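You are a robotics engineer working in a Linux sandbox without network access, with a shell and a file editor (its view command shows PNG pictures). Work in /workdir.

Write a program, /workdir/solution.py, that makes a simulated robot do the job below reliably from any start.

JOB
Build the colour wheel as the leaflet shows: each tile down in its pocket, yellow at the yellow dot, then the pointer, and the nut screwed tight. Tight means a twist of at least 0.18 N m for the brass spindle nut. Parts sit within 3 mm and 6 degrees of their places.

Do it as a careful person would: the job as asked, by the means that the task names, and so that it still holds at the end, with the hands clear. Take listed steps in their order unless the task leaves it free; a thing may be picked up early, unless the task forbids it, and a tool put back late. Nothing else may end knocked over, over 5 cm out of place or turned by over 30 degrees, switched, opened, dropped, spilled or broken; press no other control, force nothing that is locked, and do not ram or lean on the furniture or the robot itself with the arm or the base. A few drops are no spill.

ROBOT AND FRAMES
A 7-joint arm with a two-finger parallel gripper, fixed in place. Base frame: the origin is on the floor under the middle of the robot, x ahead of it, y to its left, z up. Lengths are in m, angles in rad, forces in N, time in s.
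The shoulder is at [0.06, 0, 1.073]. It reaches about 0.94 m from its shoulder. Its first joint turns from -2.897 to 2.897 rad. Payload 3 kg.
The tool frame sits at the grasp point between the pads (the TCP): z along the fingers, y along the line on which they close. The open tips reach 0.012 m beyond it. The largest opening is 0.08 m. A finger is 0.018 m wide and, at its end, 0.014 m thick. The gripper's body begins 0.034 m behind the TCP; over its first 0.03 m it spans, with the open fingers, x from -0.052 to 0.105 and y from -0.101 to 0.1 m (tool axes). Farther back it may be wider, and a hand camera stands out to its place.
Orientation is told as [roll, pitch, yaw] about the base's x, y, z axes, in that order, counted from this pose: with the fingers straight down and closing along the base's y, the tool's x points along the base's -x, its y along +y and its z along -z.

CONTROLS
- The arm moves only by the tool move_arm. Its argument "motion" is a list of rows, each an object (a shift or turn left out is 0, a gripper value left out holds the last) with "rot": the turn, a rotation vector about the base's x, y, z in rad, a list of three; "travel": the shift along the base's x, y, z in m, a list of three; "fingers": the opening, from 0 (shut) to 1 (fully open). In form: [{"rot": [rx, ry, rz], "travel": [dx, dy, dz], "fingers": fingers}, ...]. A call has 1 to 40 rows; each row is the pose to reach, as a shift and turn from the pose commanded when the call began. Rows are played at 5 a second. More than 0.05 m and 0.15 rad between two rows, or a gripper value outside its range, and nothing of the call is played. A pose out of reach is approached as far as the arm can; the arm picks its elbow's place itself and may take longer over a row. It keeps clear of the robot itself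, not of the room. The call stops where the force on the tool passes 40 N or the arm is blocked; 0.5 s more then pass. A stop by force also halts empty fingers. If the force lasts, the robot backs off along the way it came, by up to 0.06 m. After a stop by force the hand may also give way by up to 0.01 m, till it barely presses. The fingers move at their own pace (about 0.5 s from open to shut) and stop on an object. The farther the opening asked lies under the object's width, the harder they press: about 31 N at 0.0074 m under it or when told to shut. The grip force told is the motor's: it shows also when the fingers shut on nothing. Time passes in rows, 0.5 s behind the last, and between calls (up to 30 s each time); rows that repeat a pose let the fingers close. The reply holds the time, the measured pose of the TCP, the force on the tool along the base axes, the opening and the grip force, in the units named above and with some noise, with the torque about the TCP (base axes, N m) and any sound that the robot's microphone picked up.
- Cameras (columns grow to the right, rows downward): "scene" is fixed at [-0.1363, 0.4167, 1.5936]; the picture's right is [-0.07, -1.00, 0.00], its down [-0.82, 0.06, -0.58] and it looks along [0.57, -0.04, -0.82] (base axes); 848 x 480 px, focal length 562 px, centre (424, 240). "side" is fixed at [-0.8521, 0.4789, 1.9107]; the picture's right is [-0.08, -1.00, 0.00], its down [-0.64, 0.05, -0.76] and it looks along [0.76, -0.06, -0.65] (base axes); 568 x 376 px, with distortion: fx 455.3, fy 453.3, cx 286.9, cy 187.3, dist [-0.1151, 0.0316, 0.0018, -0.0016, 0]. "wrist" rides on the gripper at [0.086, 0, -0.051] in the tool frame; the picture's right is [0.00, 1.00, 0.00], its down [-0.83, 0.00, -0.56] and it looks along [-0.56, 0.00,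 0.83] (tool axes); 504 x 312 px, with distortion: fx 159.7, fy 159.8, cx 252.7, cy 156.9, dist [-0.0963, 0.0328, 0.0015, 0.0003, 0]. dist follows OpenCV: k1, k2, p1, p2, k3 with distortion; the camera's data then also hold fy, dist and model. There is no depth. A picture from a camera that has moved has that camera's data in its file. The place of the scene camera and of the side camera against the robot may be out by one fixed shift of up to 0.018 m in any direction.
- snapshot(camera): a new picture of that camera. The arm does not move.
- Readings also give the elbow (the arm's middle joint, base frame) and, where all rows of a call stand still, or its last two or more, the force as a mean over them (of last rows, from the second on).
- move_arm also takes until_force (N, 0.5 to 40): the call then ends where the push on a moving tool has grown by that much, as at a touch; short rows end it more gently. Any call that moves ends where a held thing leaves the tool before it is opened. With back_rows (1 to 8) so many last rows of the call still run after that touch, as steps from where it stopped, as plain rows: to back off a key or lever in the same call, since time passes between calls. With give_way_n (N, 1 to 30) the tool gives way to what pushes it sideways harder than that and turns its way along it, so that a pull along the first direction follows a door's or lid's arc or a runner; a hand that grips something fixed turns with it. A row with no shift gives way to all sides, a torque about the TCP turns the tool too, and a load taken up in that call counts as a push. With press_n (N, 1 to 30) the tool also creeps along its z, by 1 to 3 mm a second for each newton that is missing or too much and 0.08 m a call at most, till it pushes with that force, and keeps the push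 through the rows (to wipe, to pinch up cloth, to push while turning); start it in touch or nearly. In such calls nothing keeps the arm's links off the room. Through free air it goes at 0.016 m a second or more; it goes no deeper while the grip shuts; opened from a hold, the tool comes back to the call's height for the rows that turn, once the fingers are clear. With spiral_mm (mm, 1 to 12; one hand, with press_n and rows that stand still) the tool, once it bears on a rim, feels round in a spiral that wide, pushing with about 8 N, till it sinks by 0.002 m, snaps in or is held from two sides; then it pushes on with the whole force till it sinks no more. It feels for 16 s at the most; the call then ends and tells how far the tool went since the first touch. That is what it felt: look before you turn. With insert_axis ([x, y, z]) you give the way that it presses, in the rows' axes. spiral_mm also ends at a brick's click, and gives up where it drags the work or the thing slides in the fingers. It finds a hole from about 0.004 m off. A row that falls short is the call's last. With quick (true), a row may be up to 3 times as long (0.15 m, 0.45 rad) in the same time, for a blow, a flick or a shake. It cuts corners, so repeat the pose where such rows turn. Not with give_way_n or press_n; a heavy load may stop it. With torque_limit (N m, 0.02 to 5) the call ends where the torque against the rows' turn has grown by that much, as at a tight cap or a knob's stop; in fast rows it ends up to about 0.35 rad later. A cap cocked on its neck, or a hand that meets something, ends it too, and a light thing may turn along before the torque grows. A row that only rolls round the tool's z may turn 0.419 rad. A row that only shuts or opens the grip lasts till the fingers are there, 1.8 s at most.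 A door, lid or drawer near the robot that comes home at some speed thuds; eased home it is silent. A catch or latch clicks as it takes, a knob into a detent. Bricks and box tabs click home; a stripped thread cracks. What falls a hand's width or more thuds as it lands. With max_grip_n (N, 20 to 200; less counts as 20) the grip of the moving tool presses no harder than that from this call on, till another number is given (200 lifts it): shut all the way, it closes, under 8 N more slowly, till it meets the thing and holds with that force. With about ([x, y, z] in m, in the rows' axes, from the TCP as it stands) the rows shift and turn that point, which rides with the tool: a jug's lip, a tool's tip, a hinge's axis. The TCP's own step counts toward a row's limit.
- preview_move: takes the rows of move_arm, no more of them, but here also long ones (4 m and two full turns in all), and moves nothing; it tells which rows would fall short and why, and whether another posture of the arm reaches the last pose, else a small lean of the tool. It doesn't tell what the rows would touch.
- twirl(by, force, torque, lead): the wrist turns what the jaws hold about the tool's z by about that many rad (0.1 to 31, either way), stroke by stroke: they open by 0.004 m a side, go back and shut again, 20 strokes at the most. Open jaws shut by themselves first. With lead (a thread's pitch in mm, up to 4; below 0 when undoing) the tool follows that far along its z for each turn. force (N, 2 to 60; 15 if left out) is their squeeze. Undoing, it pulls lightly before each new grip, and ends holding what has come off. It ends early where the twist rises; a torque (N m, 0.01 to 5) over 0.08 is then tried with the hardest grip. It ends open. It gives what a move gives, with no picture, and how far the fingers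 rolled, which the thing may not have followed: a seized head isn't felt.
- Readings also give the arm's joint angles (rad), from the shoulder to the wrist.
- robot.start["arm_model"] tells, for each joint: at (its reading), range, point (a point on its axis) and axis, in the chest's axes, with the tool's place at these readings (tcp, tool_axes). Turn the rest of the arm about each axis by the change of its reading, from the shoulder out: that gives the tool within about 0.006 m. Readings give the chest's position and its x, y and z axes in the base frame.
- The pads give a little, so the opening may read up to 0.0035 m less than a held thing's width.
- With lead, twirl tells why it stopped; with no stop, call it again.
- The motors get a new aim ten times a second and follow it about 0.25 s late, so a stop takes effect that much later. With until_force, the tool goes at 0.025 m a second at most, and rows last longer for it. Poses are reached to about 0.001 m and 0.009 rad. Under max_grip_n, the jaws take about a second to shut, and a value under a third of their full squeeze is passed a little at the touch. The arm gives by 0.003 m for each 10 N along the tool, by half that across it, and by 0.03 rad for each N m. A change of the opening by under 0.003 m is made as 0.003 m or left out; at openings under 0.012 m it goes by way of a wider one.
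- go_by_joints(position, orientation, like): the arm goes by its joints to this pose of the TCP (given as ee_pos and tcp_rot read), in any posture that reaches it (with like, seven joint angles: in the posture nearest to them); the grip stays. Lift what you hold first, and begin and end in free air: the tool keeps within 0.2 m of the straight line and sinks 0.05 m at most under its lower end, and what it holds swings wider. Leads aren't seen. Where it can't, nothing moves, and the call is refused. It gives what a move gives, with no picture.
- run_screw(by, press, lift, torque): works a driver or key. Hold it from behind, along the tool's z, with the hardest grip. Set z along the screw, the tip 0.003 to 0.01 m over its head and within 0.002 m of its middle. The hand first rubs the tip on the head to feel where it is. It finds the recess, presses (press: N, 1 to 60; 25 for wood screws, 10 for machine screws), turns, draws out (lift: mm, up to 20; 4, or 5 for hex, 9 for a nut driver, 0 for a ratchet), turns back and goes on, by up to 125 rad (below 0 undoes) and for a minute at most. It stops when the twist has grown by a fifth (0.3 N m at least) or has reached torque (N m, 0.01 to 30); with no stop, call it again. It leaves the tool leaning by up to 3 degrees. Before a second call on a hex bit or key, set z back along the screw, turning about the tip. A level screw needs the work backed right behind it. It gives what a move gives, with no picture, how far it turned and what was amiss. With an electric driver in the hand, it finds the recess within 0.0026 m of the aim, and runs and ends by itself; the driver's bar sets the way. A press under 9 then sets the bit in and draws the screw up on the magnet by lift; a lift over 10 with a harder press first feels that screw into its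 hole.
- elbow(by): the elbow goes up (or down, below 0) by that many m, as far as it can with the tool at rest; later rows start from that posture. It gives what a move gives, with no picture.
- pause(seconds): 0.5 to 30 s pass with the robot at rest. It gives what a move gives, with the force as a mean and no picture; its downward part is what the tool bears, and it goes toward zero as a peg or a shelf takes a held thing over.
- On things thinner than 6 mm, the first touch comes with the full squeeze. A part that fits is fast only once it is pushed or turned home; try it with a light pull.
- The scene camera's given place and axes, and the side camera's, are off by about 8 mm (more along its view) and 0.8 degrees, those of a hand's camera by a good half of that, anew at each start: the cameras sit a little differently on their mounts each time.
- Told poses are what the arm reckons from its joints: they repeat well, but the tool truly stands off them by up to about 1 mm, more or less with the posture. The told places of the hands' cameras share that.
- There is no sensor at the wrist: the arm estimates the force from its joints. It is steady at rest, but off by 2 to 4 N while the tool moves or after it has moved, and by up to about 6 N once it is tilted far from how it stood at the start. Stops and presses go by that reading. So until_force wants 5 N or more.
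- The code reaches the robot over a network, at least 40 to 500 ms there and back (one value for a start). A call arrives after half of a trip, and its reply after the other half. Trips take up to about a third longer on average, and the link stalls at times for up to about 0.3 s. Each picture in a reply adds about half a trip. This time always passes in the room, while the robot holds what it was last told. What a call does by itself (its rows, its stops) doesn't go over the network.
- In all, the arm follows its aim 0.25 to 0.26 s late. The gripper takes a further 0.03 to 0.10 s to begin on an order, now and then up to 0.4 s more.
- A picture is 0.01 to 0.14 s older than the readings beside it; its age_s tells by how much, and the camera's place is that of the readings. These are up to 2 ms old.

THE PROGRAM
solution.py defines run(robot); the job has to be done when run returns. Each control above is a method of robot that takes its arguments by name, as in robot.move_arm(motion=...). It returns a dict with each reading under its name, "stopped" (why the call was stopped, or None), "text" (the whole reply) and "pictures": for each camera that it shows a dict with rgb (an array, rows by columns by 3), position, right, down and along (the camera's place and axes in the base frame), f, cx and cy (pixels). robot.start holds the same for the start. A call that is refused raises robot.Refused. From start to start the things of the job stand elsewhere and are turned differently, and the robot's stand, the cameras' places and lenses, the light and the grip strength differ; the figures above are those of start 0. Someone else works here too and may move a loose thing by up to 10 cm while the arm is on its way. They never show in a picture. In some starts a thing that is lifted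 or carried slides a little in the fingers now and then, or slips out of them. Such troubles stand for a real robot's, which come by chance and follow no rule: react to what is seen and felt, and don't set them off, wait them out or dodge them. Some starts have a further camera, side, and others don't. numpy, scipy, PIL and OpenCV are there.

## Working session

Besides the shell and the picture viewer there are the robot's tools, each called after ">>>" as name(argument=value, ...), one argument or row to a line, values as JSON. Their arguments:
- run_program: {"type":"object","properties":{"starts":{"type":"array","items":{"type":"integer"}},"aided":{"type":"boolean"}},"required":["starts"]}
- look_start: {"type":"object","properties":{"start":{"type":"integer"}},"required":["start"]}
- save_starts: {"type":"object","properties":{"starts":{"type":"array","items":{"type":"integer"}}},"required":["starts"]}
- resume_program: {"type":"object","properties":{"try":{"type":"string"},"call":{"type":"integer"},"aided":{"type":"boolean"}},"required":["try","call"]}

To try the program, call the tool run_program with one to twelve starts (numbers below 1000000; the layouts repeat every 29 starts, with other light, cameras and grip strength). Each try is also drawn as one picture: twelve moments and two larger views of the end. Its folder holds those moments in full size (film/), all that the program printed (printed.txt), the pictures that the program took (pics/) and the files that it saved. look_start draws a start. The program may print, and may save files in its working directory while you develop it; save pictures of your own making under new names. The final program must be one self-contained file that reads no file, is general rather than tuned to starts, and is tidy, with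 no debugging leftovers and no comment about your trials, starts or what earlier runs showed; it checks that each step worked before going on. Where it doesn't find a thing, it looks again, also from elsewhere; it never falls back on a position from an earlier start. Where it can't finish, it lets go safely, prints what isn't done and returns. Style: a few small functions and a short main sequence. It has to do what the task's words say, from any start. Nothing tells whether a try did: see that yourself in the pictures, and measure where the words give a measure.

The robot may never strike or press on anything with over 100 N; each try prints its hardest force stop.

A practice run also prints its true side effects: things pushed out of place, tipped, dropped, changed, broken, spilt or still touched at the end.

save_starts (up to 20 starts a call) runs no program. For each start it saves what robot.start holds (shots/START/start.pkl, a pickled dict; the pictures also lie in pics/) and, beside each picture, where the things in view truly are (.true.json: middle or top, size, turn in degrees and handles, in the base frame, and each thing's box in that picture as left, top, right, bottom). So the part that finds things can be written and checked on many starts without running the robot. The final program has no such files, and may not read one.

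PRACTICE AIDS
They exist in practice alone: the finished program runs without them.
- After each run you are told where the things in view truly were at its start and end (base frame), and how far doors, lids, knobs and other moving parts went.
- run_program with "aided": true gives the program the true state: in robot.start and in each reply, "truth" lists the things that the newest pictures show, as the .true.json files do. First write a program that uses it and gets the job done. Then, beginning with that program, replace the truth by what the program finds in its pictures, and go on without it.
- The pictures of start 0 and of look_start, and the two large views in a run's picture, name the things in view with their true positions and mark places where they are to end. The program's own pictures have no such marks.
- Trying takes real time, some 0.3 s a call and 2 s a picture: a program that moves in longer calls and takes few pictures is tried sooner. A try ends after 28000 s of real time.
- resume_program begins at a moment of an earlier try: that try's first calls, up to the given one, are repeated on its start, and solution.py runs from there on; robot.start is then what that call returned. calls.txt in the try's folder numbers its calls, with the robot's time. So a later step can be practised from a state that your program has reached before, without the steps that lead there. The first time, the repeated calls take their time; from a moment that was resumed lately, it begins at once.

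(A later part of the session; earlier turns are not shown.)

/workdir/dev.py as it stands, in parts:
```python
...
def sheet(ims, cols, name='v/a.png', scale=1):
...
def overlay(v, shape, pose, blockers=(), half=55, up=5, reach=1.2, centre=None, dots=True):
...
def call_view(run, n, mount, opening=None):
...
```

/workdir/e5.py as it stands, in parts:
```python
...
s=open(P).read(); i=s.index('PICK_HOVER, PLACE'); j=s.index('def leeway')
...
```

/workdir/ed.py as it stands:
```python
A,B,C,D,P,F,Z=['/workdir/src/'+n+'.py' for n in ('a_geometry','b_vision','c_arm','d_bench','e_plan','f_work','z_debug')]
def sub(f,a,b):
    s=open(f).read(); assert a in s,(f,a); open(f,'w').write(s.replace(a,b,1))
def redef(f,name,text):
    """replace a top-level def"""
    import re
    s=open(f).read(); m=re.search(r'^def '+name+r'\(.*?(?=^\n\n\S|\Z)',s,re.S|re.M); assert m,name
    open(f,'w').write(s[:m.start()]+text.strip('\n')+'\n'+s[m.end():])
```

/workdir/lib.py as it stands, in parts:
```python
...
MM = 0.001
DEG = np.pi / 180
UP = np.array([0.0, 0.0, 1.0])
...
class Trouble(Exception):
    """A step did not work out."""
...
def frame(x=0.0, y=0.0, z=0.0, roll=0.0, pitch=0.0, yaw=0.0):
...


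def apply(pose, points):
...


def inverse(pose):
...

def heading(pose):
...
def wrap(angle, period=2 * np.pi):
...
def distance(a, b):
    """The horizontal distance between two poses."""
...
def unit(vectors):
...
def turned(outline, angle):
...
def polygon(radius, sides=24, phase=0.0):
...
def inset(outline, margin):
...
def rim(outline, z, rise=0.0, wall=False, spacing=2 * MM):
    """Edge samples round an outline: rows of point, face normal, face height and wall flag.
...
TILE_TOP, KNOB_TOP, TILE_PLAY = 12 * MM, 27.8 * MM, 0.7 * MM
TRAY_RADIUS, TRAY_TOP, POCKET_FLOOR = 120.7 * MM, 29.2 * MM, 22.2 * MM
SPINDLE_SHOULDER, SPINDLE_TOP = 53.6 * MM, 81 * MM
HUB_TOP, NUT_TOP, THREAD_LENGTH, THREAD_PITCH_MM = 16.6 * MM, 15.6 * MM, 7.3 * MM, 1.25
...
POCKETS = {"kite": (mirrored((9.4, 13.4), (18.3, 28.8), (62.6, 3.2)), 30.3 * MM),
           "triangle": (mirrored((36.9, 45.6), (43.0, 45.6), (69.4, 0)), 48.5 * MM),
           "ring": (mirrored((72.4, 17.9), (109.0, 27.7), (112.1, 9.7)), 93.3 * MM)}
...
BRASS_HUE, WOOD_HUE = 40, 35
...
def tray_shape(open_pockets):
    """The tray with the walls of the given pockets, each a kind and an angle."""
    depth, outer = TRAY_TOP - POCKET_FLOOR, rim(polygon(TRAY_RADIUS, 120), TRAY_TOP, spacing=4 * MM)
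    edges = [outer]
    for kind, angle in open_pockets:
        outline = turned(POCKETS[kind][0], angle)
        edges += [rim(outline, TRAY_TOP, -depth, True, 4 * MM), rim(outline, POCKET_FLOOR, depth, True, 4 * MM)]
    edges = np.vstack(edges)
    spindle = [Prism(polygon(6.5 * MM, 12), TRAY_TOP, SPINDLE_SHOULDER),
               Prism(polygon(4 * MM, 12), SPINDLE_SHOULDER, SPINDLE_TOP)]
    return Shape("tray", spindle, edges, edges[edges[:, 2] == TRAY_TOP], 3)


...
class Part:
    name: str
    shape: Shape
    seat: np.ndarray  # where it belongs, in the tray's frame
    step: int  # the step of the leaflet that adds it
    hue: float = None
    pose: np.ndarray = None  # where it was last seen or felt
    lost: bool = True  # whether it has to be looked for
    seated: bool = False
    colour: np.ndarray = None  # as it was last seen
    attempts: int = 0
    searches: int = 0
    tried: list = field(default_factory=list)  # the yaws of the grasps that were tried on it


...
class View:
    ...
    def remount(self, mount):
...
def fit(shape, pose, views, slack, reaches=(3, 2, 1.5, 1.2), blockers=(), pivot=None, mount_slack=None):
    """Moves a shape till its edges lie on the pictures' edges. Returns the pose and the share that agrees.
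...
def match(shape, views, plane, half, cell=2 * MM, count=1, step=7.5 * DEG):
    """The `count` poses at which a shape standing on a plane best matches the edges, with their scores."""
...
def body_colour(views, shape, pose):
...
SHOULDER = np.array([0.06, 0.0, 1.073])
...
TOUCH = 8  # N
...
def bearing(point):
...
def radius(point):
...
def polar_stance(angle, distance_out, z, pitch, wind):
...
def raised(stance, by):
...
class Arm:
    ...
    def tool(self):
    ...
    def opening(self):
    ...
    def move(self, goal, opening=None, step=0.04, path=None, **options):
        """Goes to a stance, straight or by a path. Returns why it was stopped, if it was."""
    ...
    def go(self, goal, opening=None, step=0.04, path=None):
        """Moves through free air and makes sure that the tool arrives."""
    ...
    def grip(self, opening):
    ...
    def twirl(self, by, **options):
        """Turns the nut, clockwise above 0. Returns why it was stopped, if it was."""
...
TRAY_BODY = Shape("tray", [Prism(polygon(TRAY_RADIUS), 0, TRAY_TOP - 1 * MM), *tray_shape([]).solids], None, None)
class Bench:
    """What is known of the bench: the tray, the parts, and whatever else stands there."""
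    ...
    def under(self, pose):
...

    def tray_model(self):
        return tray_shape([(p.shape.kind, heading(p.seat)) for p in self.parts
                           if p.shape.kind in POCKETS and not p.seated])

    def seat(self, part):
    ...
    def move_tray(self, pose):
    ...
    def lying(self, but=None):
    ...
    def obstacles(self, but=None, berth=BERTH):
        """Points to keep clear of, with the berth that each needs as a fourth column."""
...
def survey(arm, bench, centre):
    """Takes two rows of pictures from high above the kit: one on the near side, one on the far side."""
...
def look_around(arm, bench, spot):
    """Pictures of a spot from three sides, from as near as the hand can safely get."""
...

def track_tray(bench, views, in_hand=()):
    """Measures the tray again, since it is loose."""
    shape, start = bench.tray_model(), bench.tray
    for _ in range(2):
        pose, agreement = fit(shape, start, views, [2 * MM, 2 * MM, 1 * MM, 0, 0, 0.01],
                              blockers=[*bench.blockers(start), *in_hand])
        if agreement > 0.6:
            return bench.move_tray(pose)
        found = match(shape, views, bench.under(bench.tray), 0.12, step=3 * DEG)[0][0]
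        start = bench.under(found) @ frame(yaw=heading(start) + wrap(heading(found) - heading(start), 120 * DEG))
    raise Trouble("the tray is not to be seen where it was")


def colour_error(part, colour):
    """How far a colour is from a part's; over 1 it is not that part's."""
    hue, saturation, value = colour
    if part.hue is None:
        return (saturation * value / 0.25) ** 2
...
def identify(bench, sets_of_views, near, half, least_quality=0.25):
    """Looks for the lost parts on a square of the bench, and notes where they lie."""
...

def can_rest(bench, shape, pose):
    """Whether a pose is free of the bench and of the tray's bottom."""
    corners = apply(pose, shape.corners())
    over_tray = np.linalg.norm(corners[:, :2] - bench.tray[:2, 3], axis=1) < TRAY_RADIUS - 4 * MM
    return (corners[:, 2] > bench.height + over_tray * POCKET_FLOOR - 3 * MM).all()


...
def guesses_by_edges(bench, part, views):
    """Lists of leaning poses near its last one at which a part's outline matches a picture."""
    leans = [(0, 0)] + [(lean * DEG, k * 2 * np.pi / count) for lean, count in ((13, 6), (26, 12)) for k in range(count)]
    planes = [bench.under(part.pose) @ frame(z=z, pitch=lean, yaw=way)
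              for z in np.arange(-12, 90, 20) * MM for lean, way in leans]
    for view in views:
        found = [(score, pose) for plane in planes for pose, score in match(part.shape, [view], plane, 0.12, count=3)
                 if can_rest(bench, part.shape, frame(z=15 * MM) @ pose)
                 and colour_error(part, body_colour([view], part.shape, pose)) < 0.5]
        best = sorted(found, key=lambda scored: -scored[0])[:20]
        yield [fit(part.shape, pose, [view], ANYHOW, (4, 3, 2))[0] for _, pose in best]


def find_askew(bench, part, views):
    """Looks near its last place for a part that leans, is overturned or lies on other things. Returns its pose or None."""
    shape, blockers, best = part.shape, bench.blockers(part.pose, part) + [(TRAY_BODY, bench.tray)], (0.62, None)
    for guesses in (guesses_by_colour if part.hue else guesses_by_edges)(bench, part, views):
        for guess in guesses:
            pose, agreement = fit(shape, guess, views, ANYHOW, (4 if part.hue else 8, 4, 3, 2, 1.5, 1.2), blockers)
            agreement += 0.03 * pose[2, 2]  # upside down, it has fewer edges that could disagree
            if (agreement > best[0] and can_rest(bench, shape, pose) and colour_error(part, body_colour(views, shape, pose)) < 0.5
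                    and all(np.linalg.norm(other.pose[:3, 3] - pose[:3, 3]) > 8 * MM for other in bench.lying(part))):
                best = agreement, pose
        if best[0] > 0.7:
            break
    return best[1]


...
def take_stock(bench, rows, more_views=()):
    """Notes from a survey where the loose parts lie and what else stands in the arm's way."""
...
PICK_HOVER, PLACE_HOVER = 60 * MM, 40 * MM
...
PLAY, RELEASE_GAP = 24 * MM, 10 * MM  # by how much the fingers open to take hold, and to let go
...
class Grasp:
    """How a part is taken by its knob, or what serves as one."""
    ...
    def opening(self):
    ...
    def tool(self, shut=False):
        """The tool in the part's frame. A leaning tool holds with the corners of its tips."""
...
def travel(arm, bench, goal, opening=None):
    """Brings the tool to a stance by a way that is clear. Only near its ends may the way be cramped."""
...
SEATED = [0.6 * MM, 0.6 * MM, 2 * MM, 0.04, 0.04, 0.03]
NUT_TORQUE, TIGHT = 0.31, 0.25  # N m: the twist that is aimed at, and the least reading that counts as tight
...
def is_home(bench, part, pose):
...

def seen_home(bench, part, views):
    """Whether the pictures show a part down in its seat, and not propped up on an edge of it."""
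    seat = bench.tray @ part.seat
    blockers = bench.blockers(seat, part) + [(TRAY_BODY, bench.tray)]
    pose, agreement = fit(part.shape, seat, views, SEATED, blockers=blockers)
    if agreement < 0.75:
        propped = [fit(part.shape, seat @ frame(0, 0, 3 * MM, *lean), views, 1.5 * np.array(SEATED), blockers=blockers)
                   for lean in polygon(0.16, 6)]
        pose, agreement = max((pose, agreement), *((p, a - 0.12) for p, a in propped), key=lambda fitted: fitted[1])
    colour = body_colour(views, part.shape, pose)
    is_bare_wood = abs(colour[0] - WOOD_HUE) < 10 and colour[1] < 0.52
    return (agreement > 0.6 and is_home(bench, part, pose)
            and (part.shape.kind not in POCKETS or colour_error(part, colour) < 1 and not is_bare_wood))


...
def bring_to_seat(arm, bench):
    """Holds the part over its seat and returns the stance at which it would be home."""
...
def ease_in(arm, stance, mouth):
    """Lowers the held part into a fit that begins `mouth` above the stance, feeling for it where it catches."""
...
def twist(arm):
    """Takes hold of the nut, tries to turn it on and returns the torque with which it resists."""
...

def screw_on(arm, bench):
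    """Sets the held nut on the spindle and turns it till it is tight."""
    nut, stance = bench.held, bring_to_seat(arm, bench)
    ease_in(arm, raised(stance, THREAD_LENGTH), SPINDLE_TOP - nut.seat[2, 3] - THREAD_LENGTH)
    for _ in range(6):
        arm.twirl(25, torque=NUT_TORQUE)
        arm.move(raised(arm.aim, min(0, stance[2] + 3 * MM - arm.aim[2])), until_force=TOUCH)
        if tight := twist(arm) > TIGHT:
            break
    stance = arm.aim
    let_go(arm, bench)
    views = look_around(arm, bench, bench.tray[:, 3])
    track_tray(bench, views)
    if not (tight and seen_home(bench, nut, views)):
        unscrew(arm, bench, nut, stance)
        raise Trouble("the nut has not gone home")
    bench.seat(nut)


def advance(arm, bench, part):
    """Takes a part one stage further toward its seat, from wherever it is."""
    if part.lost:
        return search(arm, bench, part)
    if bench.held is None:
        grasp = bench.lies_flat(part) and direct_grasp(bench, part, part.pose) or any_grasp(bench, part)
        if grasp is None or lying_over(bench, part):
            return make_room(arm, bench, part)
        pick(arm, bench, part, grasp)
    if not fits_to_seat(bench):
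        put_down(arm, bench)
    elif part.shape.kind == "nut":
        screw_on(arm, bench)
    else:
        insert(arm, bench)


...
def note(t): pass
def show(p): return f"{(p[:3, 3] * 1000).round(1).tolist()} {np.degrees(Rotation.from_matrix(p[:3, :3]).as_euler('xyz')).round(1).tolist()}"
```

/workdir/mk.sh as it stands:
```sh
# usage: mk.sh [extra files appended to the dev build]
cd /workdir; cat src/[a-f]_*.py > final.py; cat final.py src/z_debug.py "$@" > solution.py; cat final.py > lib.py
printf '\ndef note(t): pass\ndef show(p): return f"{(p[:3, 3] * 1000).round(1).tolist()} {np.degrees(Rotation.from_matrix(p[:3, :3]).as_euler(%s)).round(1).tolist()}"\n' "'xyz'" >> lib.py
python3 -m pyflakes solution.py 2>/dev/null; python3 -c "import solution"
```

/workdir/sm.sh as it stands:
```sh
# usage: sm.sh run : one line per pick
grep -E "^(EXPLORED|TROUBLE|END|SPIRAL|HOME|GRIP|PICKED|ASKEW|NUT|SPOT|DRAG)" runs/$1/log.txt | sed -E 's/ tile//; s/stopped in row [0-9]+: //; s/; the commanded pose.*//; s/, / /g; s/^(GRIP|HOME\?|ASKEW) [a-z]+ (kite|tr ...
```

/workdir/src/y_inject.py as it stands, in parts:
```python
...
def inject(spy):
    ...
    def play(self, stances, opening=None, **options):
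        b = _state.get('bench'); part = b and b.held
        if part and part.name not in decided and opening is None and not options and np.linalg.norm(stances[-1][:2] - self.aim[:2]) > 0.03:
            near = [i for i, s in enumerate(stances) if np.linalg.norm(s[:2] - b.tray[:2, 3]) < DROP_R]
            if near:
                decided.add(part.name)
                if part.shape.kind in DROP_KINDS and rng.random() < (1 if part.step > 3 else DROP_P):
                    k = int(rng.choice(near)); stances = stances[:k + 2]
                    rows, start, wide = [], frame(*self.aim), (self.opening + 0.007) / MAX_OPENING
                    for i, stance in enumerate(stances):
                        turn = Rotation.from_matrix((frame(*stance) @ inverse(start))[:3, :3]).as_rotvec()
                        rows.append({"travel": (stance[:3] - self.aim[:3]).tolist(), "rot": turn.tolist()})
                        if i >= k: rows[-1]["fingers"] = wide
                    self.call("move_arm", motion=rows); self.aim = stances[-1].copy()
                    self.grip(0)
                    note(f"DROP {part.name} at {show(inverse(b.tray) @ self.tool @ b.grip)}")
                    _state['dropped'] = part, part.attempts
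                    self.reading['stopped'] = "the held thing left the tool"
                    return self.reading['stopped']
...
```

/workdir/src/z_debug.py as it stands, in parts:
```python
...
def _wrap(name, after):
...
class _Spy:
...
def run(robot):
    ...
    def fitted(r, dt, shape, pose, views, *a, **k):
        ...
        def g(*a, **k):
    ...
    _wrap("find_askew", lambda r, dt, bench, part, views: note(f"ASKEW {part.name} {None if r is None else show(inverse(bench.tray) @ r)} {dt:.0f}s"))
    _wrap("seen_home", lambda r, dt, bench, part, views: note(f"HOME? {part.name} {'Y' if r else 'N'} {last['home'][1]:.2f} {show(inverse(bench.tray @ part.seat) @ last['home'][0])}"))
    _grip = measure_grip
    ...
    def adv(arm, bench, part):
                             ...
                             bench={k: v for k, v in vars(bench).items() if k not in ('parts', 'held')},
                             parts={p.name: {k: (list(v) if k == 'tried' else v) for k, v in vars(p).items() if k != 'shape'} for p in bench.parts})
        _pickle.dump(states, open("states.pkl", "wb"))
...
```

View /workdir/v/a.png

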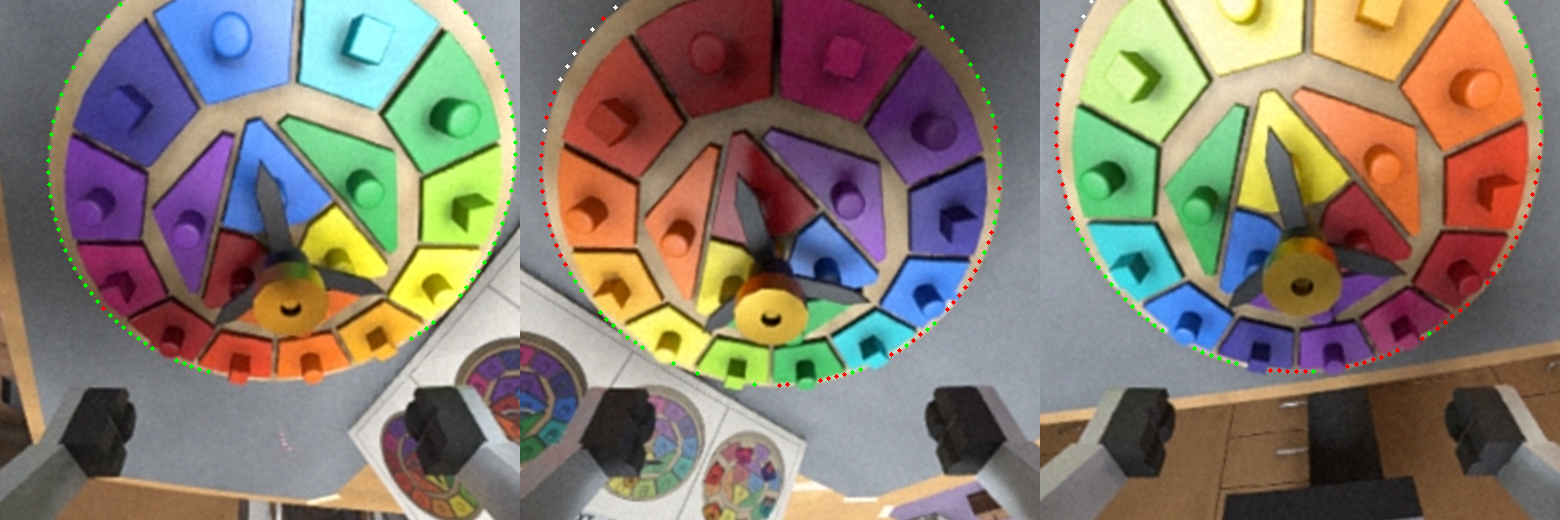

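```bash
cd /workdir; cat > e8.py <<'E'
from ed import *
sub(A,'''    edges = np.vstack(edges)
    spindle''','''    if not open_pockets:  # only its tiles show how a full tray is turned
        ring = inset(POCKETS["ring"][0], TILE_PLAY)
        edges += [rim(turned(ring, k * 30 * DEG), POCKET_FLOOR + TILE_TOP, spacing=6 * MM) for k in range(12)]
    edges = np.vstack(edges)
    spindle''')
sub(D,'''    def tray_model(self):
        return tray_shape([(p.shape.kind, heading(p.seat)) for p in self.parts
                           if p.shape.kind in POCKETS and not p.seated])
''','''    def open_pockets(self):
        return [(p.shape.kind, heading(p.seat)) for p in self.parts if p.shape.kind in POCKETS and not p.seated]

    def tray_model(self):
        return tray_shape(self.open_pockets())
''')
redef(D,'track_tray','''
def track_tray(bench, views, in_hand=()):
    """Measures the loose tray again. The views are made to agree on it, as their errors differ with the posture."""
    shape, start, slack = bench.tray_model(), bench.tray, [2 * MM, 2 * MM, 1 * MM, 0, 0, 0.02]
    blockers = [(s, pose) for s, pose in [*bench.blockers(start), *in_hand] if s.kind != "ring" or bench.open_pockets()]
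    for _ in range(2):
        pose = fit(shape, start, views, slack, blockers=blockers)[0]
        singles = [fit(shape, pose, [view], slack, (2, 1.5, 1.2), blockers) for view in views]
        if np.median([agreement for _, agreement in singles]) > 0.55:
            for view, (single, _) in zip(views, singles):
                view.remount(inverse(view.told) @ pose @ inverse(single) @ view.pose)
            return bench.move_tray(pose)
        found = match(shape, views, bench.under(bench.tray), 0.12, step=3 * DEG)[0][0]
        turn = wrap(heading(found) - heading(start), 120 * DEG) if bench.open_pockets() else 0
        start = bench.under(found) @ frame(yaw=heading(start) + turn)
    raise Trouble("the tray is not to be seen where it was")
''')
redef(D,'can_rest','''
def is_sunk(bench, shape, pose):
    """Whether a thing at this pose would reach into the bench or the tray's bottom."""
    corners = apply(pose, shape.corners())
    over_tray = np.linalg.norm(corners[:, :2] - bench.tray[:2, 3], axis=1) < TRAY_RADIUS - 4 * MM
    return (corners[:, 2] < bench.height + over_tray * POCKET_FLOOR - 3 * MM).any()


def can_rest(bench, part, pose):
    """Whether a part at this pose would neither be sunk in other things nor hang in the air."""
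    things = np.r_[bench.obstacles(part)[:, :3], bench.others]
    tops = things[np.linalg.norm(things[:, :2] - pose[:2, 3], axis=1) < 70 * MM, 2]
    ground = bench.height + TRAY_TOP * (distance(pose, bench.tray) < TRAY_RADIUS)
    return (apply(pose, part.shape.corners())[:, 2].min() < np.r_[tops, ground].max() + 5 * MM
            and not is_sunk(bench, part.shape, pose)
            and all(np.linalg.norm(other.pose[:3, 3] - pose[:3, 3]) > 8 * MM for other in bench.lying(part)))
''')
sub(D,'if can_rest(bench, part.shape, frame(z=15 * MM) @ pose)','if not is_sunk(bench, part.shape, frame(z=15 * MM) @ pose)')
sub(D,'''            if (agreement > best[0] and can_rest(bench, shape, pose) and colour_error(part, body_colour(views, shape, pose)) < 0.5
                    and all(np.linalg.norm(other.pose[:3, 3] - pose[:3, 3]) > 8 * MM for other in bench.lying(part))):
''','''            if (agreement > best[0] and can_rest(bench, part, pose)
                    and colour_error(part, body_colour(views, shape, pose)) < 0.5):
''')
sub(A,'''    searches: int = 0
''','''    sought: list = field(default_factory=list)  # the poses round which it was looked for
''')
redef(F,'seen_home','''
def seen_at_seat(bench, part, views):
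    """The pose at which the pictures show a part in its seat or propped up on it, or None."""
    seat = bench.tray @ part.seat
    blockers = bench.blockers(seat, part) + [(TRAY_BODY, bench.tray)]
    pose, agreement = fit(part.shape, seat, views, SEATED, blockers=blockers)
    if agreement < 0.75:
        lifts = ([frame(z=4 * MM), frame(z=8 * MM)] if part.shape.kind == "nut"
                 else [frame(0, 0, 3 * MM, *lean) for lean in polygon(0.16, 6)])
        propped = [fit(part.shape, seat @ lift, views, 1.5 * np.array(SEATED), blockers=blockers) for lift in lifts]
        pose, agreement = max((pose, agreement), *((p, a - 0.12) for p, a in propped), key=lambda fitted: fitted[1])
    colour = body_colour(views, part.shape, pose)
    is_bare_wood = abs(colour[0] - WOOD_HUE) < 10 and colour[1] < 0.52
    if agreement > 0.6 and (part.shape.kind not in POCKETS or colour_error(part, colour) < 1 and not is_bare_wood):
        return pose


def seen_home(bench, part, views):
    pose = seen_at_seat(bench, part, views)
    return pose is not None and is_home(bench, part, pose)
''')
redef(F,'search','''
def look_closely(arm, bench, part):
    """Looks for a lost part round the place where it was last known to be."""
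    views = look_around(arm, bench, part.pose[:, 3])
    if distance(part.pose, bench.tray) < TRAY_RADIUS:
        track_tray(bench, views)
        pose = seen_at_seat(bench, part, views)
        if pose is not None and part.shape.kind == "nut":
            part.pose, part.lost = pose, False
        elif pose is not None and is_home(bench, part, pose):
            bench.seat(part)
    if part.lost:
        identify(bench, [views], part.pose, 0.14)
    if part.lost and len(part.sought) % 4 and (pose := find_askew(bench, part, views)) is not None:
        part.pose, part.lost = pose, False


def search(arm, bench, part):
    """Looks for a lost part close by, then over the whole bench. If that fails, another place is next."""
    is_placed = part.pose is not None
    part.sought.append(part.pose if is_placed else bench.tray)
    if is_placed:
        look_closely(arm, bench, part)
    if part.lost:
        aside = (len(part.sought) % 3 - 1) * 0.15 * unit(np.cross(UP, bench.tray[:3, 3] - SHOULDER))
        take_stock(bench, survey(arm, bench, bench.tray[:3, 3] + aside))
    if part.lost:
        count = len(part.sought)
        part.pose = bench.tray @ part.seat if count % 2 else part.sought[count // 2 - 1]
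        raise Trouble(f"the {part.name} was not found")
''')
redef(F,'unscrew','''
def tighten(arm, bench, nut, height):
    """Turns the nut between the fingers down the spindle till it is tight. The tool should then be at this height."""
    bench.held, nut.pose, nut.lost = None, bench.tray @ nut.seat, True
    for _ in range(6):
        stopped = arm.twirl(25, torque=NUT_TORQUE)
        arm.move(raised(arm.aim, min(0, height + 3 * MM - arm.aim[2])), until_force=TOUCH)
        if tight := twist(arm) > TIGHT and (stopped or twist(arm) > TIGHT):
            break
    draw_off(arm)
    views = look_around(arm, bench, bench.tray[:, 3])
    track_tray(bench, views)
    if not (tight and seen_home(bench, nut, views)):
        raise Trouble("the nut has not gone home")
    bench.seat(nut)


def rework(arm, bench, nut):
    """Goes on with a nut that is on the spindle. One that keeps resisting is taken off again."""
    grasp = Grasp(nut.shape, 0, 0, 0, 16 * MM, 0)
    stance = polar_stance(bearing(nut.pose[:, 3]), radius(nut.pose[:, 3]), (nut.pose @ grasp.tool())[2, 3], 0, 0.8)
    nut.lost = True
    travel(arm, bench, raised(stance, PLACE_HOVER), grasp.opening())
    if arm.move(stance, until_force=TOUCH):
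        raise Trouble("the hand met something on its way down to the nut")
    if len(nut.sought) % 3:
        tighten(arm, bench, nut, (bench.tray @ nut.seat @ grasp.tool())[2, 3])
    elif any(arm.twirl(-25) for _ in range(4)) and abs(arm.opening - nut.shape.grip_width) < 3 * MM:
        bench.held, bench.grip, bench.grip_is_sure, nut.lost = nut, inverse(grasp.tool()), False, False
        arm.go(raised(arm.aim, PLACE_HOVER), step=0.02)
    else:
        raise Trouble("the nut did not come off")
''')
redef(F,'screw_on','''
def screw_on(arm, bench):
    """Sets the held nut on the spindle and turns it tight."""
    nut, stance = bench.held, bring_to_seat(arm, bench)
    ease_in(arm, raised(stance, THREAD_LENGTH), SPINDLE_TOP - nut.seat[2, 3] - THREAD_LENGTH)
    tighten(arm, bench, nut, stance[2])
''')
redef(F,'let_go','''
def draw_off(arm):
    arm.grip(arm.opening + RELEASE_GAP)
    arm.go(raised(arm.aim, PLACE_HOVER), step=0.02)


def let_go(arm, bench):
    part, bench.held = bench.held, None
    part.pose, part.lost = arm.tool @ bench.grip, True
    draw_off(arm)
''')
sub(F,'''    if bench.held is None:
        grasp = bench''','''    if bench.held is None and part.shape.kind == "nut" and distance(part.pose, bench.tray) < 4 * MM:
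        return rework(arm, bench, part)
    if bench.held is None:
        grasp = bench''')
sub(Z,"(list(v) if k == 'tried' else v)","(list(v) if k in ('tried', 'sought') else v)")
sub(Z,"""    _wrap("seen_home", lambda r, dt, bench, part, views: note(f"HOME? {part.name} {'Y' if r else 'N'} ""","""    _wrap("seen_at_seat", lambda r, dt, bench, part, views: note(f"HOME? {part.name} {'Y' if r is not None and is_home(bench, part, r) else 'N'} """)
E
python3 e8.py && sh mk.sh; cat > t70.py <<'E'
from dev import *
def load(run,n):
    S=pickle.load(open(f'runs/{run}/states.pkl','rb')); s=S[n]
    b=Bench(); vars(b).update(s['bench'])
    for p in b.parts: vars(p).update(s['parts'][p.name])
    L=open(f'runs/{run}/log.txt').read().split('\n'); i=[k for k,l in enumerate(L) if l.startswith(f'STATE {n} ')][0]
    ns=[int(x.split()[0][1:]) for x in L[:i] if 'snap wrist' in x][-3:]
    return b,[call_view(run,k,s['mount']) for k in ns]
import lib
_f=lib.fit; last=[]
def ff(*a,**k): r=_f(*a,**k); last.append(r); return r
lib.fit=ff
for n in (462,477,524):
    b,vs=load('022_start50',n); t0=b.tray
    if n==477: b.seat([p for p in b.parts if p.name=='amber ring tile'][0])
    if n==462: b.parts[-1].pose=b.tray@b.parts[-1].seat
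    last.clear(); track_tray(b,vs); print(n,show(inverse(t0)@b.tray),[round(a,2) for _,a in last])
    out=[]
    for p in b.parts:
        last.clear(); r=seen_at_seat(b,p,vs); out.append(f"{last[0][1]:.2f}{'Y' if r is not None and is_home(b,p,r) else 'N'}")
    print(' '.join(out), r is not None and show(inverse(b.tray@p.seat)@r), [round(a,2) for _,a in last])
E
python3 t70.py
```

```text
462 [0.2, 0.4, 0.6] [0.0, 0.0, -0.0] [np.float64(0.64), np.float64(0.71), np.float64(0.81), np.float64(0.65)]
0.92Y 0.81Y 0.82Y 0.92Y 0.82Y 0.86Y 0.88Y 0.84Y 0.82Y 0.91Y 0.87Y 0.82Y 0.82Y 0.93Y 0.81Y 0.89Y 0.88Y 0.85Y 0.67Y 0.63N [-0.2, -0.1, 2.8] [-0.1, -0.3, 0.2] [np.float64(0.63), np.float64(0.66), np.float64(0.68)]
477 [0.2, 0.6, 0.0] [0.0, 0.0, 1.1] [np.float64(0.65), np.float64(0.74), np.float64(0.78), np.float64(0.8)]
0.92Y 0.83Y 0.80Y 0.90Y 0.73Y 0.84Y 0.87Y 0.85Y 0.88Y 0.93Y 0.92Y 0.79Y 0.88Y 0.84Y 0.76Y 0.94Y 0.91Y 0.85Y 0.71Y 0.35N False [np.float64(0.35), np.float64(0.39), np.float64(0.33)]
524 [-0.7, 1.2, -0.3] [0.0, 0.0, 1.0] [np.float64(0.66), np.float64(0.81), np.float64(0.79), np.float64(0.75)]
0.98Y 0.91Y 0.81Y 0.82Y 0.75Y 0.78Y 0.87Y 0.80Y 0.88Y 0.95Y 0.85Y 0.87Y 0.84Y 0.88Y 0.79Y 0.86Y 0.88Y 0.88Y 0.74Y 0.72Y [-0.0, 0.1, -0.9] [0.1, -0.1, 0.1] [np.float64(0.72), np.float64(0.47), np.float64(0.4)]
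```

```bash
cd /workdir; cat > e9.py <<'E'
from ed import *
sub(F,'''    pose, agreement = fit(part.shape, seat, views, SEATED, blockers=blockers)
    if agreement < 0.75:
        lifts = ([frame(z=4 * MM), frame(z=8 * MM)] if part.shape.kind == "nut"
                 else [frame(0, 0, 3 * MM, *lean) for lean in polygon(0.16, 6)])
        propped = [fit(part.shape, seat @ lift, views, 1.5 * np.array(SEATED), blockers=blockers) for lift in lifts]
        pose, agreement = max((pose, agreement), *((p, a - 0.12) for p, a in propped), key=lambda fitted: fitted[1])
''','''    fits = [fit(part.shape, seat, views, SEATED, blockers=blockers)]
    if fits[0][1] < 0.75:
        lifts = ([frame(z=z * MM, yaw=yaw * DEG) for z in (0, 4, 8) for yaw in (0, 10, 20)] if part.shape.kind == "nut"
                 else [frame(0, 0, 3 * MM, *lean) for lean in polygon(0.16, 6)])
        fits += [fit(part.shape, seat @ lift, views, 1.5 * np.array(SEATED), blockers=blockers) for lift in lifts]
    pose, agreement = max(fits, key=lambda fitted: fitted[1] + 0.12 * is_home(bench, part, fitted[0]))
''')
E
python3 e9.py && sh mk.sh; python3 t70.py; sh sm.sh 022_start53 330 | tail -22; grep -E "^(FETCH|SPOT|SLOW)" runs/022_start*/log.txt | cut -c1-130
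```

```text
462 [0.2, 0.4, 0.6] [0.0, 0.0, -0.0] [np.float64(0.64), np.float64(0.71), np.float64(0.81), np.float64(0.65)]
0.92Y 0.81Y 0.82Y 0.92Y 0.82Y 0.86Y 0.88Y 0.84Y 0.82Y 0.91Y 0.87Y 0.82Y 0.82Y 0.93Y 0.81Y 0.89Y 0.88Y 0.85Y 0.67Y 0.63N [-0.2, -0.0, 3.0] [-0.0, -0.4, 10.2] [np.float64(0.63), np.float64(0.65), np.float64(0.69), np.float64(0.63), np.float64(0.66), np.float64(0.7), np.float64(0.63), np.float64(0.68), np.float64(0.69), np.float64(0.65)]
477 [0.2, 0.6, 0.0] [0.0, 0.0, 1.1] [np.float64(0.65), np.float64(0.74), np.float64(0.78), np.float64(0.8)]
0.92Y 0.83Y 0.80Y 0.90Y 0.73Y 0.84Y 0.87Y 0.85Y 0.88Y 0.93Y 0.92Y 0.79Y 0.88Y 0.84Y 0.76Y 0.94Y 0.91Y 0.85Y 0.71Y 0.35N False [np.float64(0.35), np.float64(0.38), np.float64(0.39), np.float64(0.38), np.float64(0.39), np.float64(0.44), np.float64(0.43), np.float64(0.33), np.float64(0.39), np.float64(0.44)]
524 [-0.7, 1.2, -0.3] [0.0, 0.0, 1.0] [np.float64(0.66), np.float64(0.81), np.float64(0.79), np.float64(0.75)]
0.98Y 0.91Y 0.81Y 0.82Y 0.75Y 0.78Y 0.87Y 0.80Y 0.88Y 0.95Y 0.85Y 0.87Y 0.84Y 0.88Y 0.79Y 0.86Y 0.88Y 0.88Y 0.74Y 0.72Y [-0.0, 0.1, -0.9] [0.1, -0.1, 0.1] [np.float64(0.72), np.float64(0.72), np.float64(0.71), np.float64(0.67), np.float64(0.47), np.float64(0.58), np.float64(0.56), np.float64(0.4), np.float64(0.48), np.float64(0.46)]
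PICKED red kite [160.0 0.0] 0 w=0.0124 | GRIP 0.74 [0.1 0.2 0.1] [-0.0 0.3 -2.4] | SPIRAL ok | HOME? Y 0.88 [0.2 -0.0 -0.3] [-0.7 0.5 -0.3] | 
PICKED violet triangle [180.0 0.0] 0 w=0.0127 | GRIP 0.72 [0.3 0.3 -1.1] [-0.0 1.3 4.9] | SPIRAL ok | HOME? Y 0.84 [-0.5 -0.3 -0.7] [0.5 -2.1 -0.2] | 
PICKED green triangle [350.0 0.0] 0 w=0.013 | GRIP 0.85 [0.0 0.2 -1.4] [0.0 -0.2 -0.4] | SPIRAL ok | HOME? Y 0.87 [0.2 -0.3 -1.4] [-0.1 1.4 0.2] | 
PICKED orange triangle [180.0 0.0] 0 w=0.0127 | GRIP 0.66 [-0.4 -0.1 0.3] [0.0 1.0 -0.2] | HOME? Y 0.90 [-0.3 -0.4 -1.3] [0.5 -1.8 -0.5] | 
PICKED orange ring [190.0 0.0] 0 w=0.013 | GRIP 0.57 [1.8 0.0 0.5] [0.0 1.2 -1.0] | SPIRAL ok | HOME? Y 0.82 [0.5 -0.5 -0.4] [0.5 -0.4 -0.1] | 
PICKED yellow ring [20.0 0.0] 0 w=0.0124 | GRIP 0.87 [0.4 -0.2 -0.7] [0.0 -0.3 -0.2] | SPIRAL ok | HOME? Y 0.86 [-0.1 -0.2 -0.2] [0.5 -1.1 -1.0] | 
PICKED green ring [330.0 0.0] 0 w=0.013 | GRIP 0.86 [-0.2 0.4 -1.3] [0.0 -0.0 -0.1] | SPIRAL ok | HOME? Y 0.80 [-0.1 -0.6 -0.5] [-0.2 0.6 -0.3] | 
PICKED violet ring [330.0 0.0] 0 w=0.013 | GRIP 0.88 [0.1 0.2 -0.6] [-0.0 -0.1 -0.5] | HOME? Y 0.89 [0.2 -0.4 -1.2] [0.6 0.5 0.4] | 
PICKED red ring [200.0 0.0] 0 w=0.0127 | GRIP 0.66 [0.8 0.1 -0.6] [-0.0 1.2 1.7] | SPIRAL ok | HOME? Y 0.88 [-0.0 0.0 -0.3] [0.3 -1.0 0.4] | 
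PICKED blue ring [285.0 50.0] 0 w=0.0124 | SPOT [332.3 717.5 739.8] [0.0 0.0 -94.4] 1.1s | 
PICKED blue ring [310.0 0.0] 0 w=0.0127 | GRIP 0.93 [0.2 -0.1 -0.6] [-0.0 -0.2 0.4] | HOME? Y 0.91 [0.2 -0.5 -0.9] [-0.3 2.1 -0.3] | 
PICKED indigo ring [180.0 0.0] 0 w=0.0111 | GRIP 0.84 [0.8 0.2 -0.5] [-0.0 -0.5 -0.0] | HOME? Y 0.85 [0.2 0.1 -0.4] [-0.0 -0.0 -0.3] | 
PICKED magenta ring [180.0 0.0] 0 w=0.0111 | GRIP 0.79 [0.7 -0.4 -0.0] [0.0 -0.5 -0.2] | SPIRAL ok | HOME? Y 0.82 [0.0 0.6 0.3] [1.7 -0.1 0.3] | TROUBLE the arm did not get there (the held thing left the tool | 
PICKED vermilion ring [180.0 0.0] 0 w=0.0113 | GRIP 0.79 [-0.5 -0.1 -0.2] [0.0 -0.6 -0.5] | SPIRAL ok | HOME? Y 0.89 [0.0 0.4 -0.6] [0.4 -1.2 0.1] | 
PICKED lime ring [90.0 0.0] 0 w=0.0111 | SPOT [292.0 616.5 739.8] [0.0 0.0 -15.8] 26.5s | 
PICKED lime ring [0.0 0.0] 0 w=0.0111 | GRIP 0.88 [0.6 0.6 -0.7] [0.0 -0.3 -0.1] | HOME? Y 0.86 [0.3 0.1 -0.5] [0.9 -0.1 0.4] | 
PICKED amber ring [0.0 0.0] 0 w=0.0111 | GRIP 0.86 [0.5 -0.5 -0.3] [0.0 -0.3 -0.4] | SPIRAL ok | HOME? Y 0.92 [0.1 -0.1 0.4] [0.8 -0.9 -0.1] | 
PICKED teal ring [0.0 0.0] 0 w=0.0111 | GRIP 0.81 [-0.5 0.1 0.0] [0.0 2.1 0.1] | HOME? Y 0.85 [0.2 0.0 -0.4] [0.3 0.1 1.0] | HOME? Y 0.83 [0.2 -0.0 -0.2] [-0.5 0.7 0.1] | HOME? Y 0.76 [-0.4 -0.4 0.6] [-0.7 0.7 0.1] | HOME? Y 0.81 [-0.2 -0.0 0.1] [0.7 1.0 -0.7] | HOME? Y 0.81 [0.4 -0.0 -0.3] [-0.2 -0.1 -0.5] | HOME? Y 0.77 [-0.6 
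PICKED pointer [68.0 -30.0] 0 w=0.0208 | SPOT [772.1 276.9 739.8] [0.0 0.0 14.9] 2.3s | TROUBLE the arm did not get there (the held thing left the tool | HOME? Y 0.90 [0.3 -0.2 -0.0] [-0.4 0.4 0.1] | HOME? Y 0.69 [-0.2 -0.3 0.6] [-0.8 0.6 -0.2] | HOME? Y 0.81 [-0.4 0.0 0.4] [0.9 1.4 -0.7] | HOME? Y 0.80 [0.2 -0.1 0.1] [-0.1 0.4 
PICKED pointer [120.0 0.0] 0.028 w=0.0197 | GRIP pointer 0.44 [0.0 0.0 0.0] [0.0 0.0 0.0] | TROUBLE the pointer has shifted in the fingers | SPOT [371.9 556.6 739.8] [0.0 0.0 62.2] 1.7s | HOME? Y 0.90 [0.5 0.1 -0.6] [-0.5 0.3 0.1] | HOME? Y 0.79 [-0.5 -0.4 -0.0] [-1.3 0.4 -0.0] | HOME? Y 0.81 [-0.1 -0.3 -0.4] [0.4 1.3 -0.6] | HO
PICKED pointer [20.0 0.0] 0 w=0.0208 | GRIP pointer 0.61 [1.3 -0.1 -1.1] [0.0 0.0 0.2] | SPIRAL ok | HOME? pointer Y 0.84 [-0.2 0.1 0.5] [0.2 0.3 0.6] | 
PICKED nut [30.0 0.0] 0 w=0.0278 | GRIP nut 0.86 [0.4 0.1 -0.1] [0.0 -0.5 -0.4] | NUT twist 0.20 z=0.8301 | NUT twist -0.06 z=0.8296 | NUT twist 0.31 z=0.8297 | HOME? nut Y 0.88 [-0.0 -0.2 -0.4] [-0.1 -0.5 0.3] | END real 850s cpu 149s | 
runs/022_start46/log.txt:SLOWROUTE 2s
runs/022_start46/log.txt:SLOWROUTE 2s
runs/022_start50/log.txt:SLOWROUTE 3s
runs/022_start50/log.txt:FETCH violet ring tile r=0.824 ('Grasp', 352, -15, 0, 0.024, 0) 9.3s
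runs/022_start50/log.txt:SPOT [760.4, 312.5, 739.3] [0.0, 0.0, 59.6] 1.5s
runs/022_start50/log.txt:FETCH red ring tile r=0.880 ('Grasp', 225, 45, 0, 0.024, 0) 2.6s
runs/022_start50/log.txt:SPOT [740.1, 292.6, 739.3] [0.0, 0.0, -53.0] 1.6s
runs/022_start50/log.txt:SLOWROUTE 2s
runs/022_start50/log.txt:FETCH pointer r=0.879 ('Grasp', 45, 45, 0, 0.024, 0) 2.9s
runs/022_start50/log.txt:SPOT [759.2, -309.2, 739.3] [0.0, 0.0, 114.6] 2.4s
runs/022_start50/log.txt:SLOWROUTE 3s
runs/022_start50/log.txt:SPOT [578.1, 11.4, 739.3] [0.0, 0.0, 174.7] 0.6s
runs/022_start50/log.txt:SLOWROUTE 2s
runs/022_start50/log.txt:FETCH nut r=0.465 ('BodyGrasp', 135, 107, 0, 0.016, 0) 3.4s
runs/022_start50/log.txt:FETCH nut r=0.306 ('BodyGrasp', 225, 70, 0, 0.016, 0) 4.1s
runs/022_start50/log.txt:FETCH nut r=0.307 ('Grasp', 270, -35, 0, 0.016, 0) 0.9s
runs/022_start51/log.txt:SLOWROUTE 2s
runs/022_start51/log.txt:SLOWROUTE 3s
runs/022_start51/log.txt:SLOWROUTE 2s
runs/022_start51/log.txt:FETCH amber ring tile r=0.598 ('Grasp', 90, 0, 0, 0.024, 0) 0.1s
runs/022_start51/log.txt:SPOT [342.6, 509.5, 739.9] [0.0, 0.0, -26.3] 0.2s
runs/022_start51/log.txt:SLOWROUTE 2s
runs/022_start53/log.txt:SLOWROUTE 2s
runs/022_start53/log.txt:SLOWROUTE 2s
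runs/022_start53/log.txt:SLOWROUTE 2s
runs/022_start53/log.txt:FETCH blue ring tile r=0.838 ('Grasp', 285, 50, 0, 0.024, 0) 4.4s
runs/022_start53/log.txt:SPOT [332.3, 717.5, 739.8] [0.0, 0.0, -94.4] 1.1s
runs/022_start53/log.txt:FETCH lime ring tile r=0.651 ('Grasp', 90, 0, 0, 0.024, 0) 0.2s
runs/022_start53/log.txt:SPOT [292.0, 616.5, 739.8] [0.0, 0.0, -15.8] 26.5s
runs/022_start53/log.txt:FETCH pointer r=0.830 ('Grasp', 68, -30, 0, 0.024, 0) 6.5s
runs/022_start53/log.txt:SPOT [772.1, 276.9, 739.8] [0.0, 0.0, 14.9] 2.3s
runs/022_start53/log.txt:SLOWROUTE 2s
runs/022_start53/log.txt:SPOT [371.9, 556.6, 739.8] [0.0, 0.0, 62.2] 1.7s
```

```bash
cd /workdir; cat > t71.py <<'E'
exec(open('t70.py').read().split('for n in')[0])
ims=[]
for n in (462,524):
    b,vs=load('022_start50',n); p=b.parts[-1]; p.pose=b.tray@p.seat; track_tray(b,vs); r=seen_at_seat(b,p,vs)
    ims+=[overlay(v,p.shape,r,b.blockers(r,p)+[(TRAY_BODY,b.tray)],half=32,up=6) for v in vs]
sheet(ims,3)
E
rm -f v/a.png; python3 t71.py; grep -E "^END" runs/022*/log.txt
```

```text
runs/022_start46/log.txt:END real 667s cpu 90s
runs/022_start50/log.txt:END real 1888s cpu 596s
runs/022_start51/log.txt:END real 723s cpu 167s
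runs/022_start53/log.txt:END real 850s cpu 149s
```

View /workdir/v/a.png

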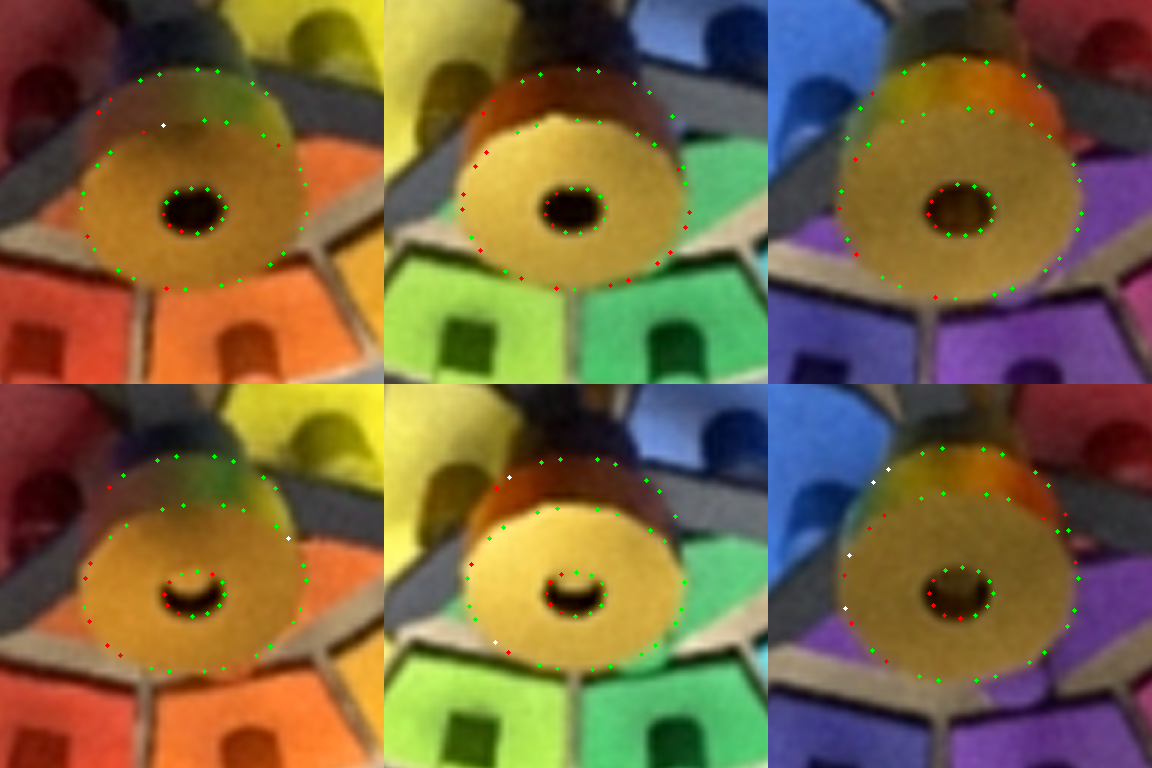

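```bash
cd /workdir; sed -i 's/if agreement > 0.6 and (part.shape.kind not in POCKETS/if agreement > 0.55 and (part.shape.kind not in POCKETS/' src/f_work.py; for r in runs/018_* runs/019_* runs/022_*; do echo "$r sp=$(grep -c ^SPIRAL $r/log.txt) elbow=$(grep -c ' elbow ' $r/log.txt) grip=$(grep ^GRIP $r/log.txt | grep tile | awk '{s+=$5;n++} END {printf "%.2f", s/n}') $(grep ^EXPLORED $r/log.txt | sed 's/.*mount//; s/missing.*//')"; done; grep -h "fit tray" runs/022_start53/log.txt | head -30 | cut -c1-70 | tr '\n' ';'
```

```text
runs/018_start0 sp=7 elbow=2 grip=0.88  [-1.1, -0.8, 7.7] [-0.0, -0.1, -0.5] 
runs/018_start10 sp=2 elbow=4 grip=0.83  [-4.7, 0.3, 3.2] [0.3, 0.3, 0.5] 
runs/018_start12 sp=3 elbow=6 grip=0.84  [2.1, 0.2, -5.3] [-0.4, -0.1, -0.2] 
runs/018_start13 sp=5 elbow=6 grip=0.82  [0.5, 0.1, 1.1] [-0.2, 0.0, -0.1] 
runs/018_start14 sp=7 elbow=3 grip=0.84  [4.4, -0.5, -0.1] [-0.3, 0.1, -0.5] 
runs/018_start15 sp=7 elbow=2 grip=0.82  [1.3, 2.3, 4.1] [0.1, -0.4, -0.2] 
runs/018_start16 sp=9 elbow=12 grip=0.76  [-1.5, 1.0, 6.5] [-0.3, 0.4, -0.1] 
runs/018_start5 sp=5 elbow=6 grip=0.74  [-4.0, -5.7, -13.4] [-0.0, -0.1, -0.4] 
runs/019_start17 sp=3 elbow=9 grip=0.83  [3.9, -1.6, -1.1] [0.2, 0.2, -0.1] 
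runs/019_start18 sp=3 elbow=1 grip=0.85  [2.7, 5.6, -8.3] [0.6, 0.2, 0.1] 
runs/019_start19 sp=6 elbow=3 grip=0.82  [-2.6, -4.0, -2.1] [-0.5, 0.5, 0.5] 
runs/019_start20 sp=7 elbow=3 grip=0.83  [0.4, 1.2, 0.1] [-0.3, -0.1, -0.3] 
runs/019_start21 sp=6 elbow=5 grip=0.84  [-0.7, 1.0, -2.0] [0.0, -0.1, 0.3] 
runs/019_start22 sp=6 elbow=1 grip=0.77  [-0.2, 0.1, -8.2] [-0.8, 0.1, -0.2] 
runs/019_start23 sp=10 elbow=4 grip=0.80  [1.2, -2.4, 1.4] [0.0, -0.3, -0.1] 
runs/019_start45 sp=5 elbow=5 grip=0.86  [5.0, 2.3, 1.4] [-0.2, -0.3, -0.1] 
runs/022_start46 sp=10 elbow=5 grip=0.87  [0.6, 2.5, 7.0] [-0.2, -0.0, 0.3] 
runs/022_start50 sp=8 elbow=24 grip=0.85  [-3.6, -1.8, 12.9] [-0.7, 0.5, 0.2] 
runs/022_start51 sp=3 elbow=6 grip=0.82  [-1.8, 2.6, -6.7] [-0.2, -0.2, 0.1] 
runs/022_start53 sp=13 elbow=5 grip=0.79  [2.1, 4.3, 9.6] [0.0, 0.2, -0.4] 
  fit tray ag=0.50 d=[4.6, 0.8, -4.2] [0.0, 0.0, -0.7];  fit tray ag=0.51 d=[4.5, 0.8, -3.9] [0.0, 0.0, -0.9];  fit tray ag=0.50 d=[4.5, 0.8, -4.4] [0.0, 0.0, -0.8];  fit tray ag=0.50 d=[4.6, 0.7, -4.0] [0.0, 0.0, -0.7];  fit tray ag=0.46 d=[7.3, -1.2, -5.8] [0.0, 0.0, -0.9];  fit tray ag=0.51 d=[4.6, 0.8, -4.1] [0.0, 0.0, -0.6];  fit tray ag=0.50 d=[4.5, 0.8, -4.1] [0.0, 0.0, -0.8];  fit tray ag=0.49 d=[4.5, 0.8, -4.1] [0.0, 0.0, -1.0];  fit tray ag=0.50 d=[4.6, 0.8, -4.0] [0.0, 0.0, -0.6];  fit tray ag=0.51 d=[3.2, 1.8, -5.7] [0.0, 0.0, 0.5];  fit tray ag=0.54 d=[3.5, 1.4, 3.6] [0.0, 0.0, -0.2];  fit tray ag=0.49 d=[4.5, 0.7, -4.0] [0.0, 0.0, -1.0];  fit tray ag=0.50 d=[4.5, 0.8, -4.6] [0.0, 0.0, -0.9];  fit tray ag=0.51 d=[4.6, 0.8, -3.9] [0.0, 0.0, -0.6];  fit tray ag=1.00 d=[2.0, 0.9, 0.0] [0.0, 0.0, -0.3];  fit tray ag=0.98 d=[-0.4, -0.1, 0.3] [0.0, 0.0, 0.0];  fit tray ag=0.98 d=[-0.2, 0.1, -0.1] [0.0, 0.0, -0.0];  fit tray ag=0.94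 d=[0.3, -0.3, 0.2] [0.0, 0.0, 0.0];  fit tray ag=0.95 d=[-0.0, 0.1, -0.1] [0.0, 0.0, 0.0];  fit tray ag=0.94 d=[-0.1, -0.3, 0.0] [0.0, 0.0, 0.1];  fit tray ag=0.95 d=[-0.0, 0.2, 0.2] [0.0, 0.0, -0.0];  fit tray ag=0.96 d=[-0.1, 0.1, 0.2] [0.0, 0.0, -0.1];  fit tray ag=0.96 d=[-1.6, -1.5, 0.1] [0.0, 0.0, 0.5];  fit tray ag=0.98 d=[0.1, 0.2, -0.5] [0.0, 0.0, 0.0];  fit tray ag=0.97 d=[-0.0, 0.1, -0.2] [0.0, 0.0, 0.0];  fit tray ag=0.96 d=[-0.2, -0.1, -0.1] [0.0, 0.0, 0.0];  fit tray ag=0.98 d=[-0.0, -0.1, -0.0] [0.0, 0.0, -0.0];  fit tray ag=0.96 d=[-0.0, 0.1, -0.2] [0.0, 0.0, 0.0];  fit tray ag=0.98 d=[-1.8, -0.5, 0.1] [0.0, 0.0, -0.7];  fit tray ag=0.99 d=[0.6, 0.0, 0.4] [0.0, 0.0, 0.3];
```

```bash
cd /workdir; sed -i 's/^DROP_P, DROP_R, DROP_KINDS, SKIP_AFTER = .*/DROP_P, DROP_R, DROP_KINDS, SKIP_AFTER = 0.12, 0.14, ("kite", "triangle", "ring", "pointer", "nut"), 8/; s/(1 if part.step > 3 else DROP_P)/(0.6 if part.step > 3 else DROP_P)/' src/y_inject.py; sh mk.sh src/y_inject.py
```

```text
(no output)
```

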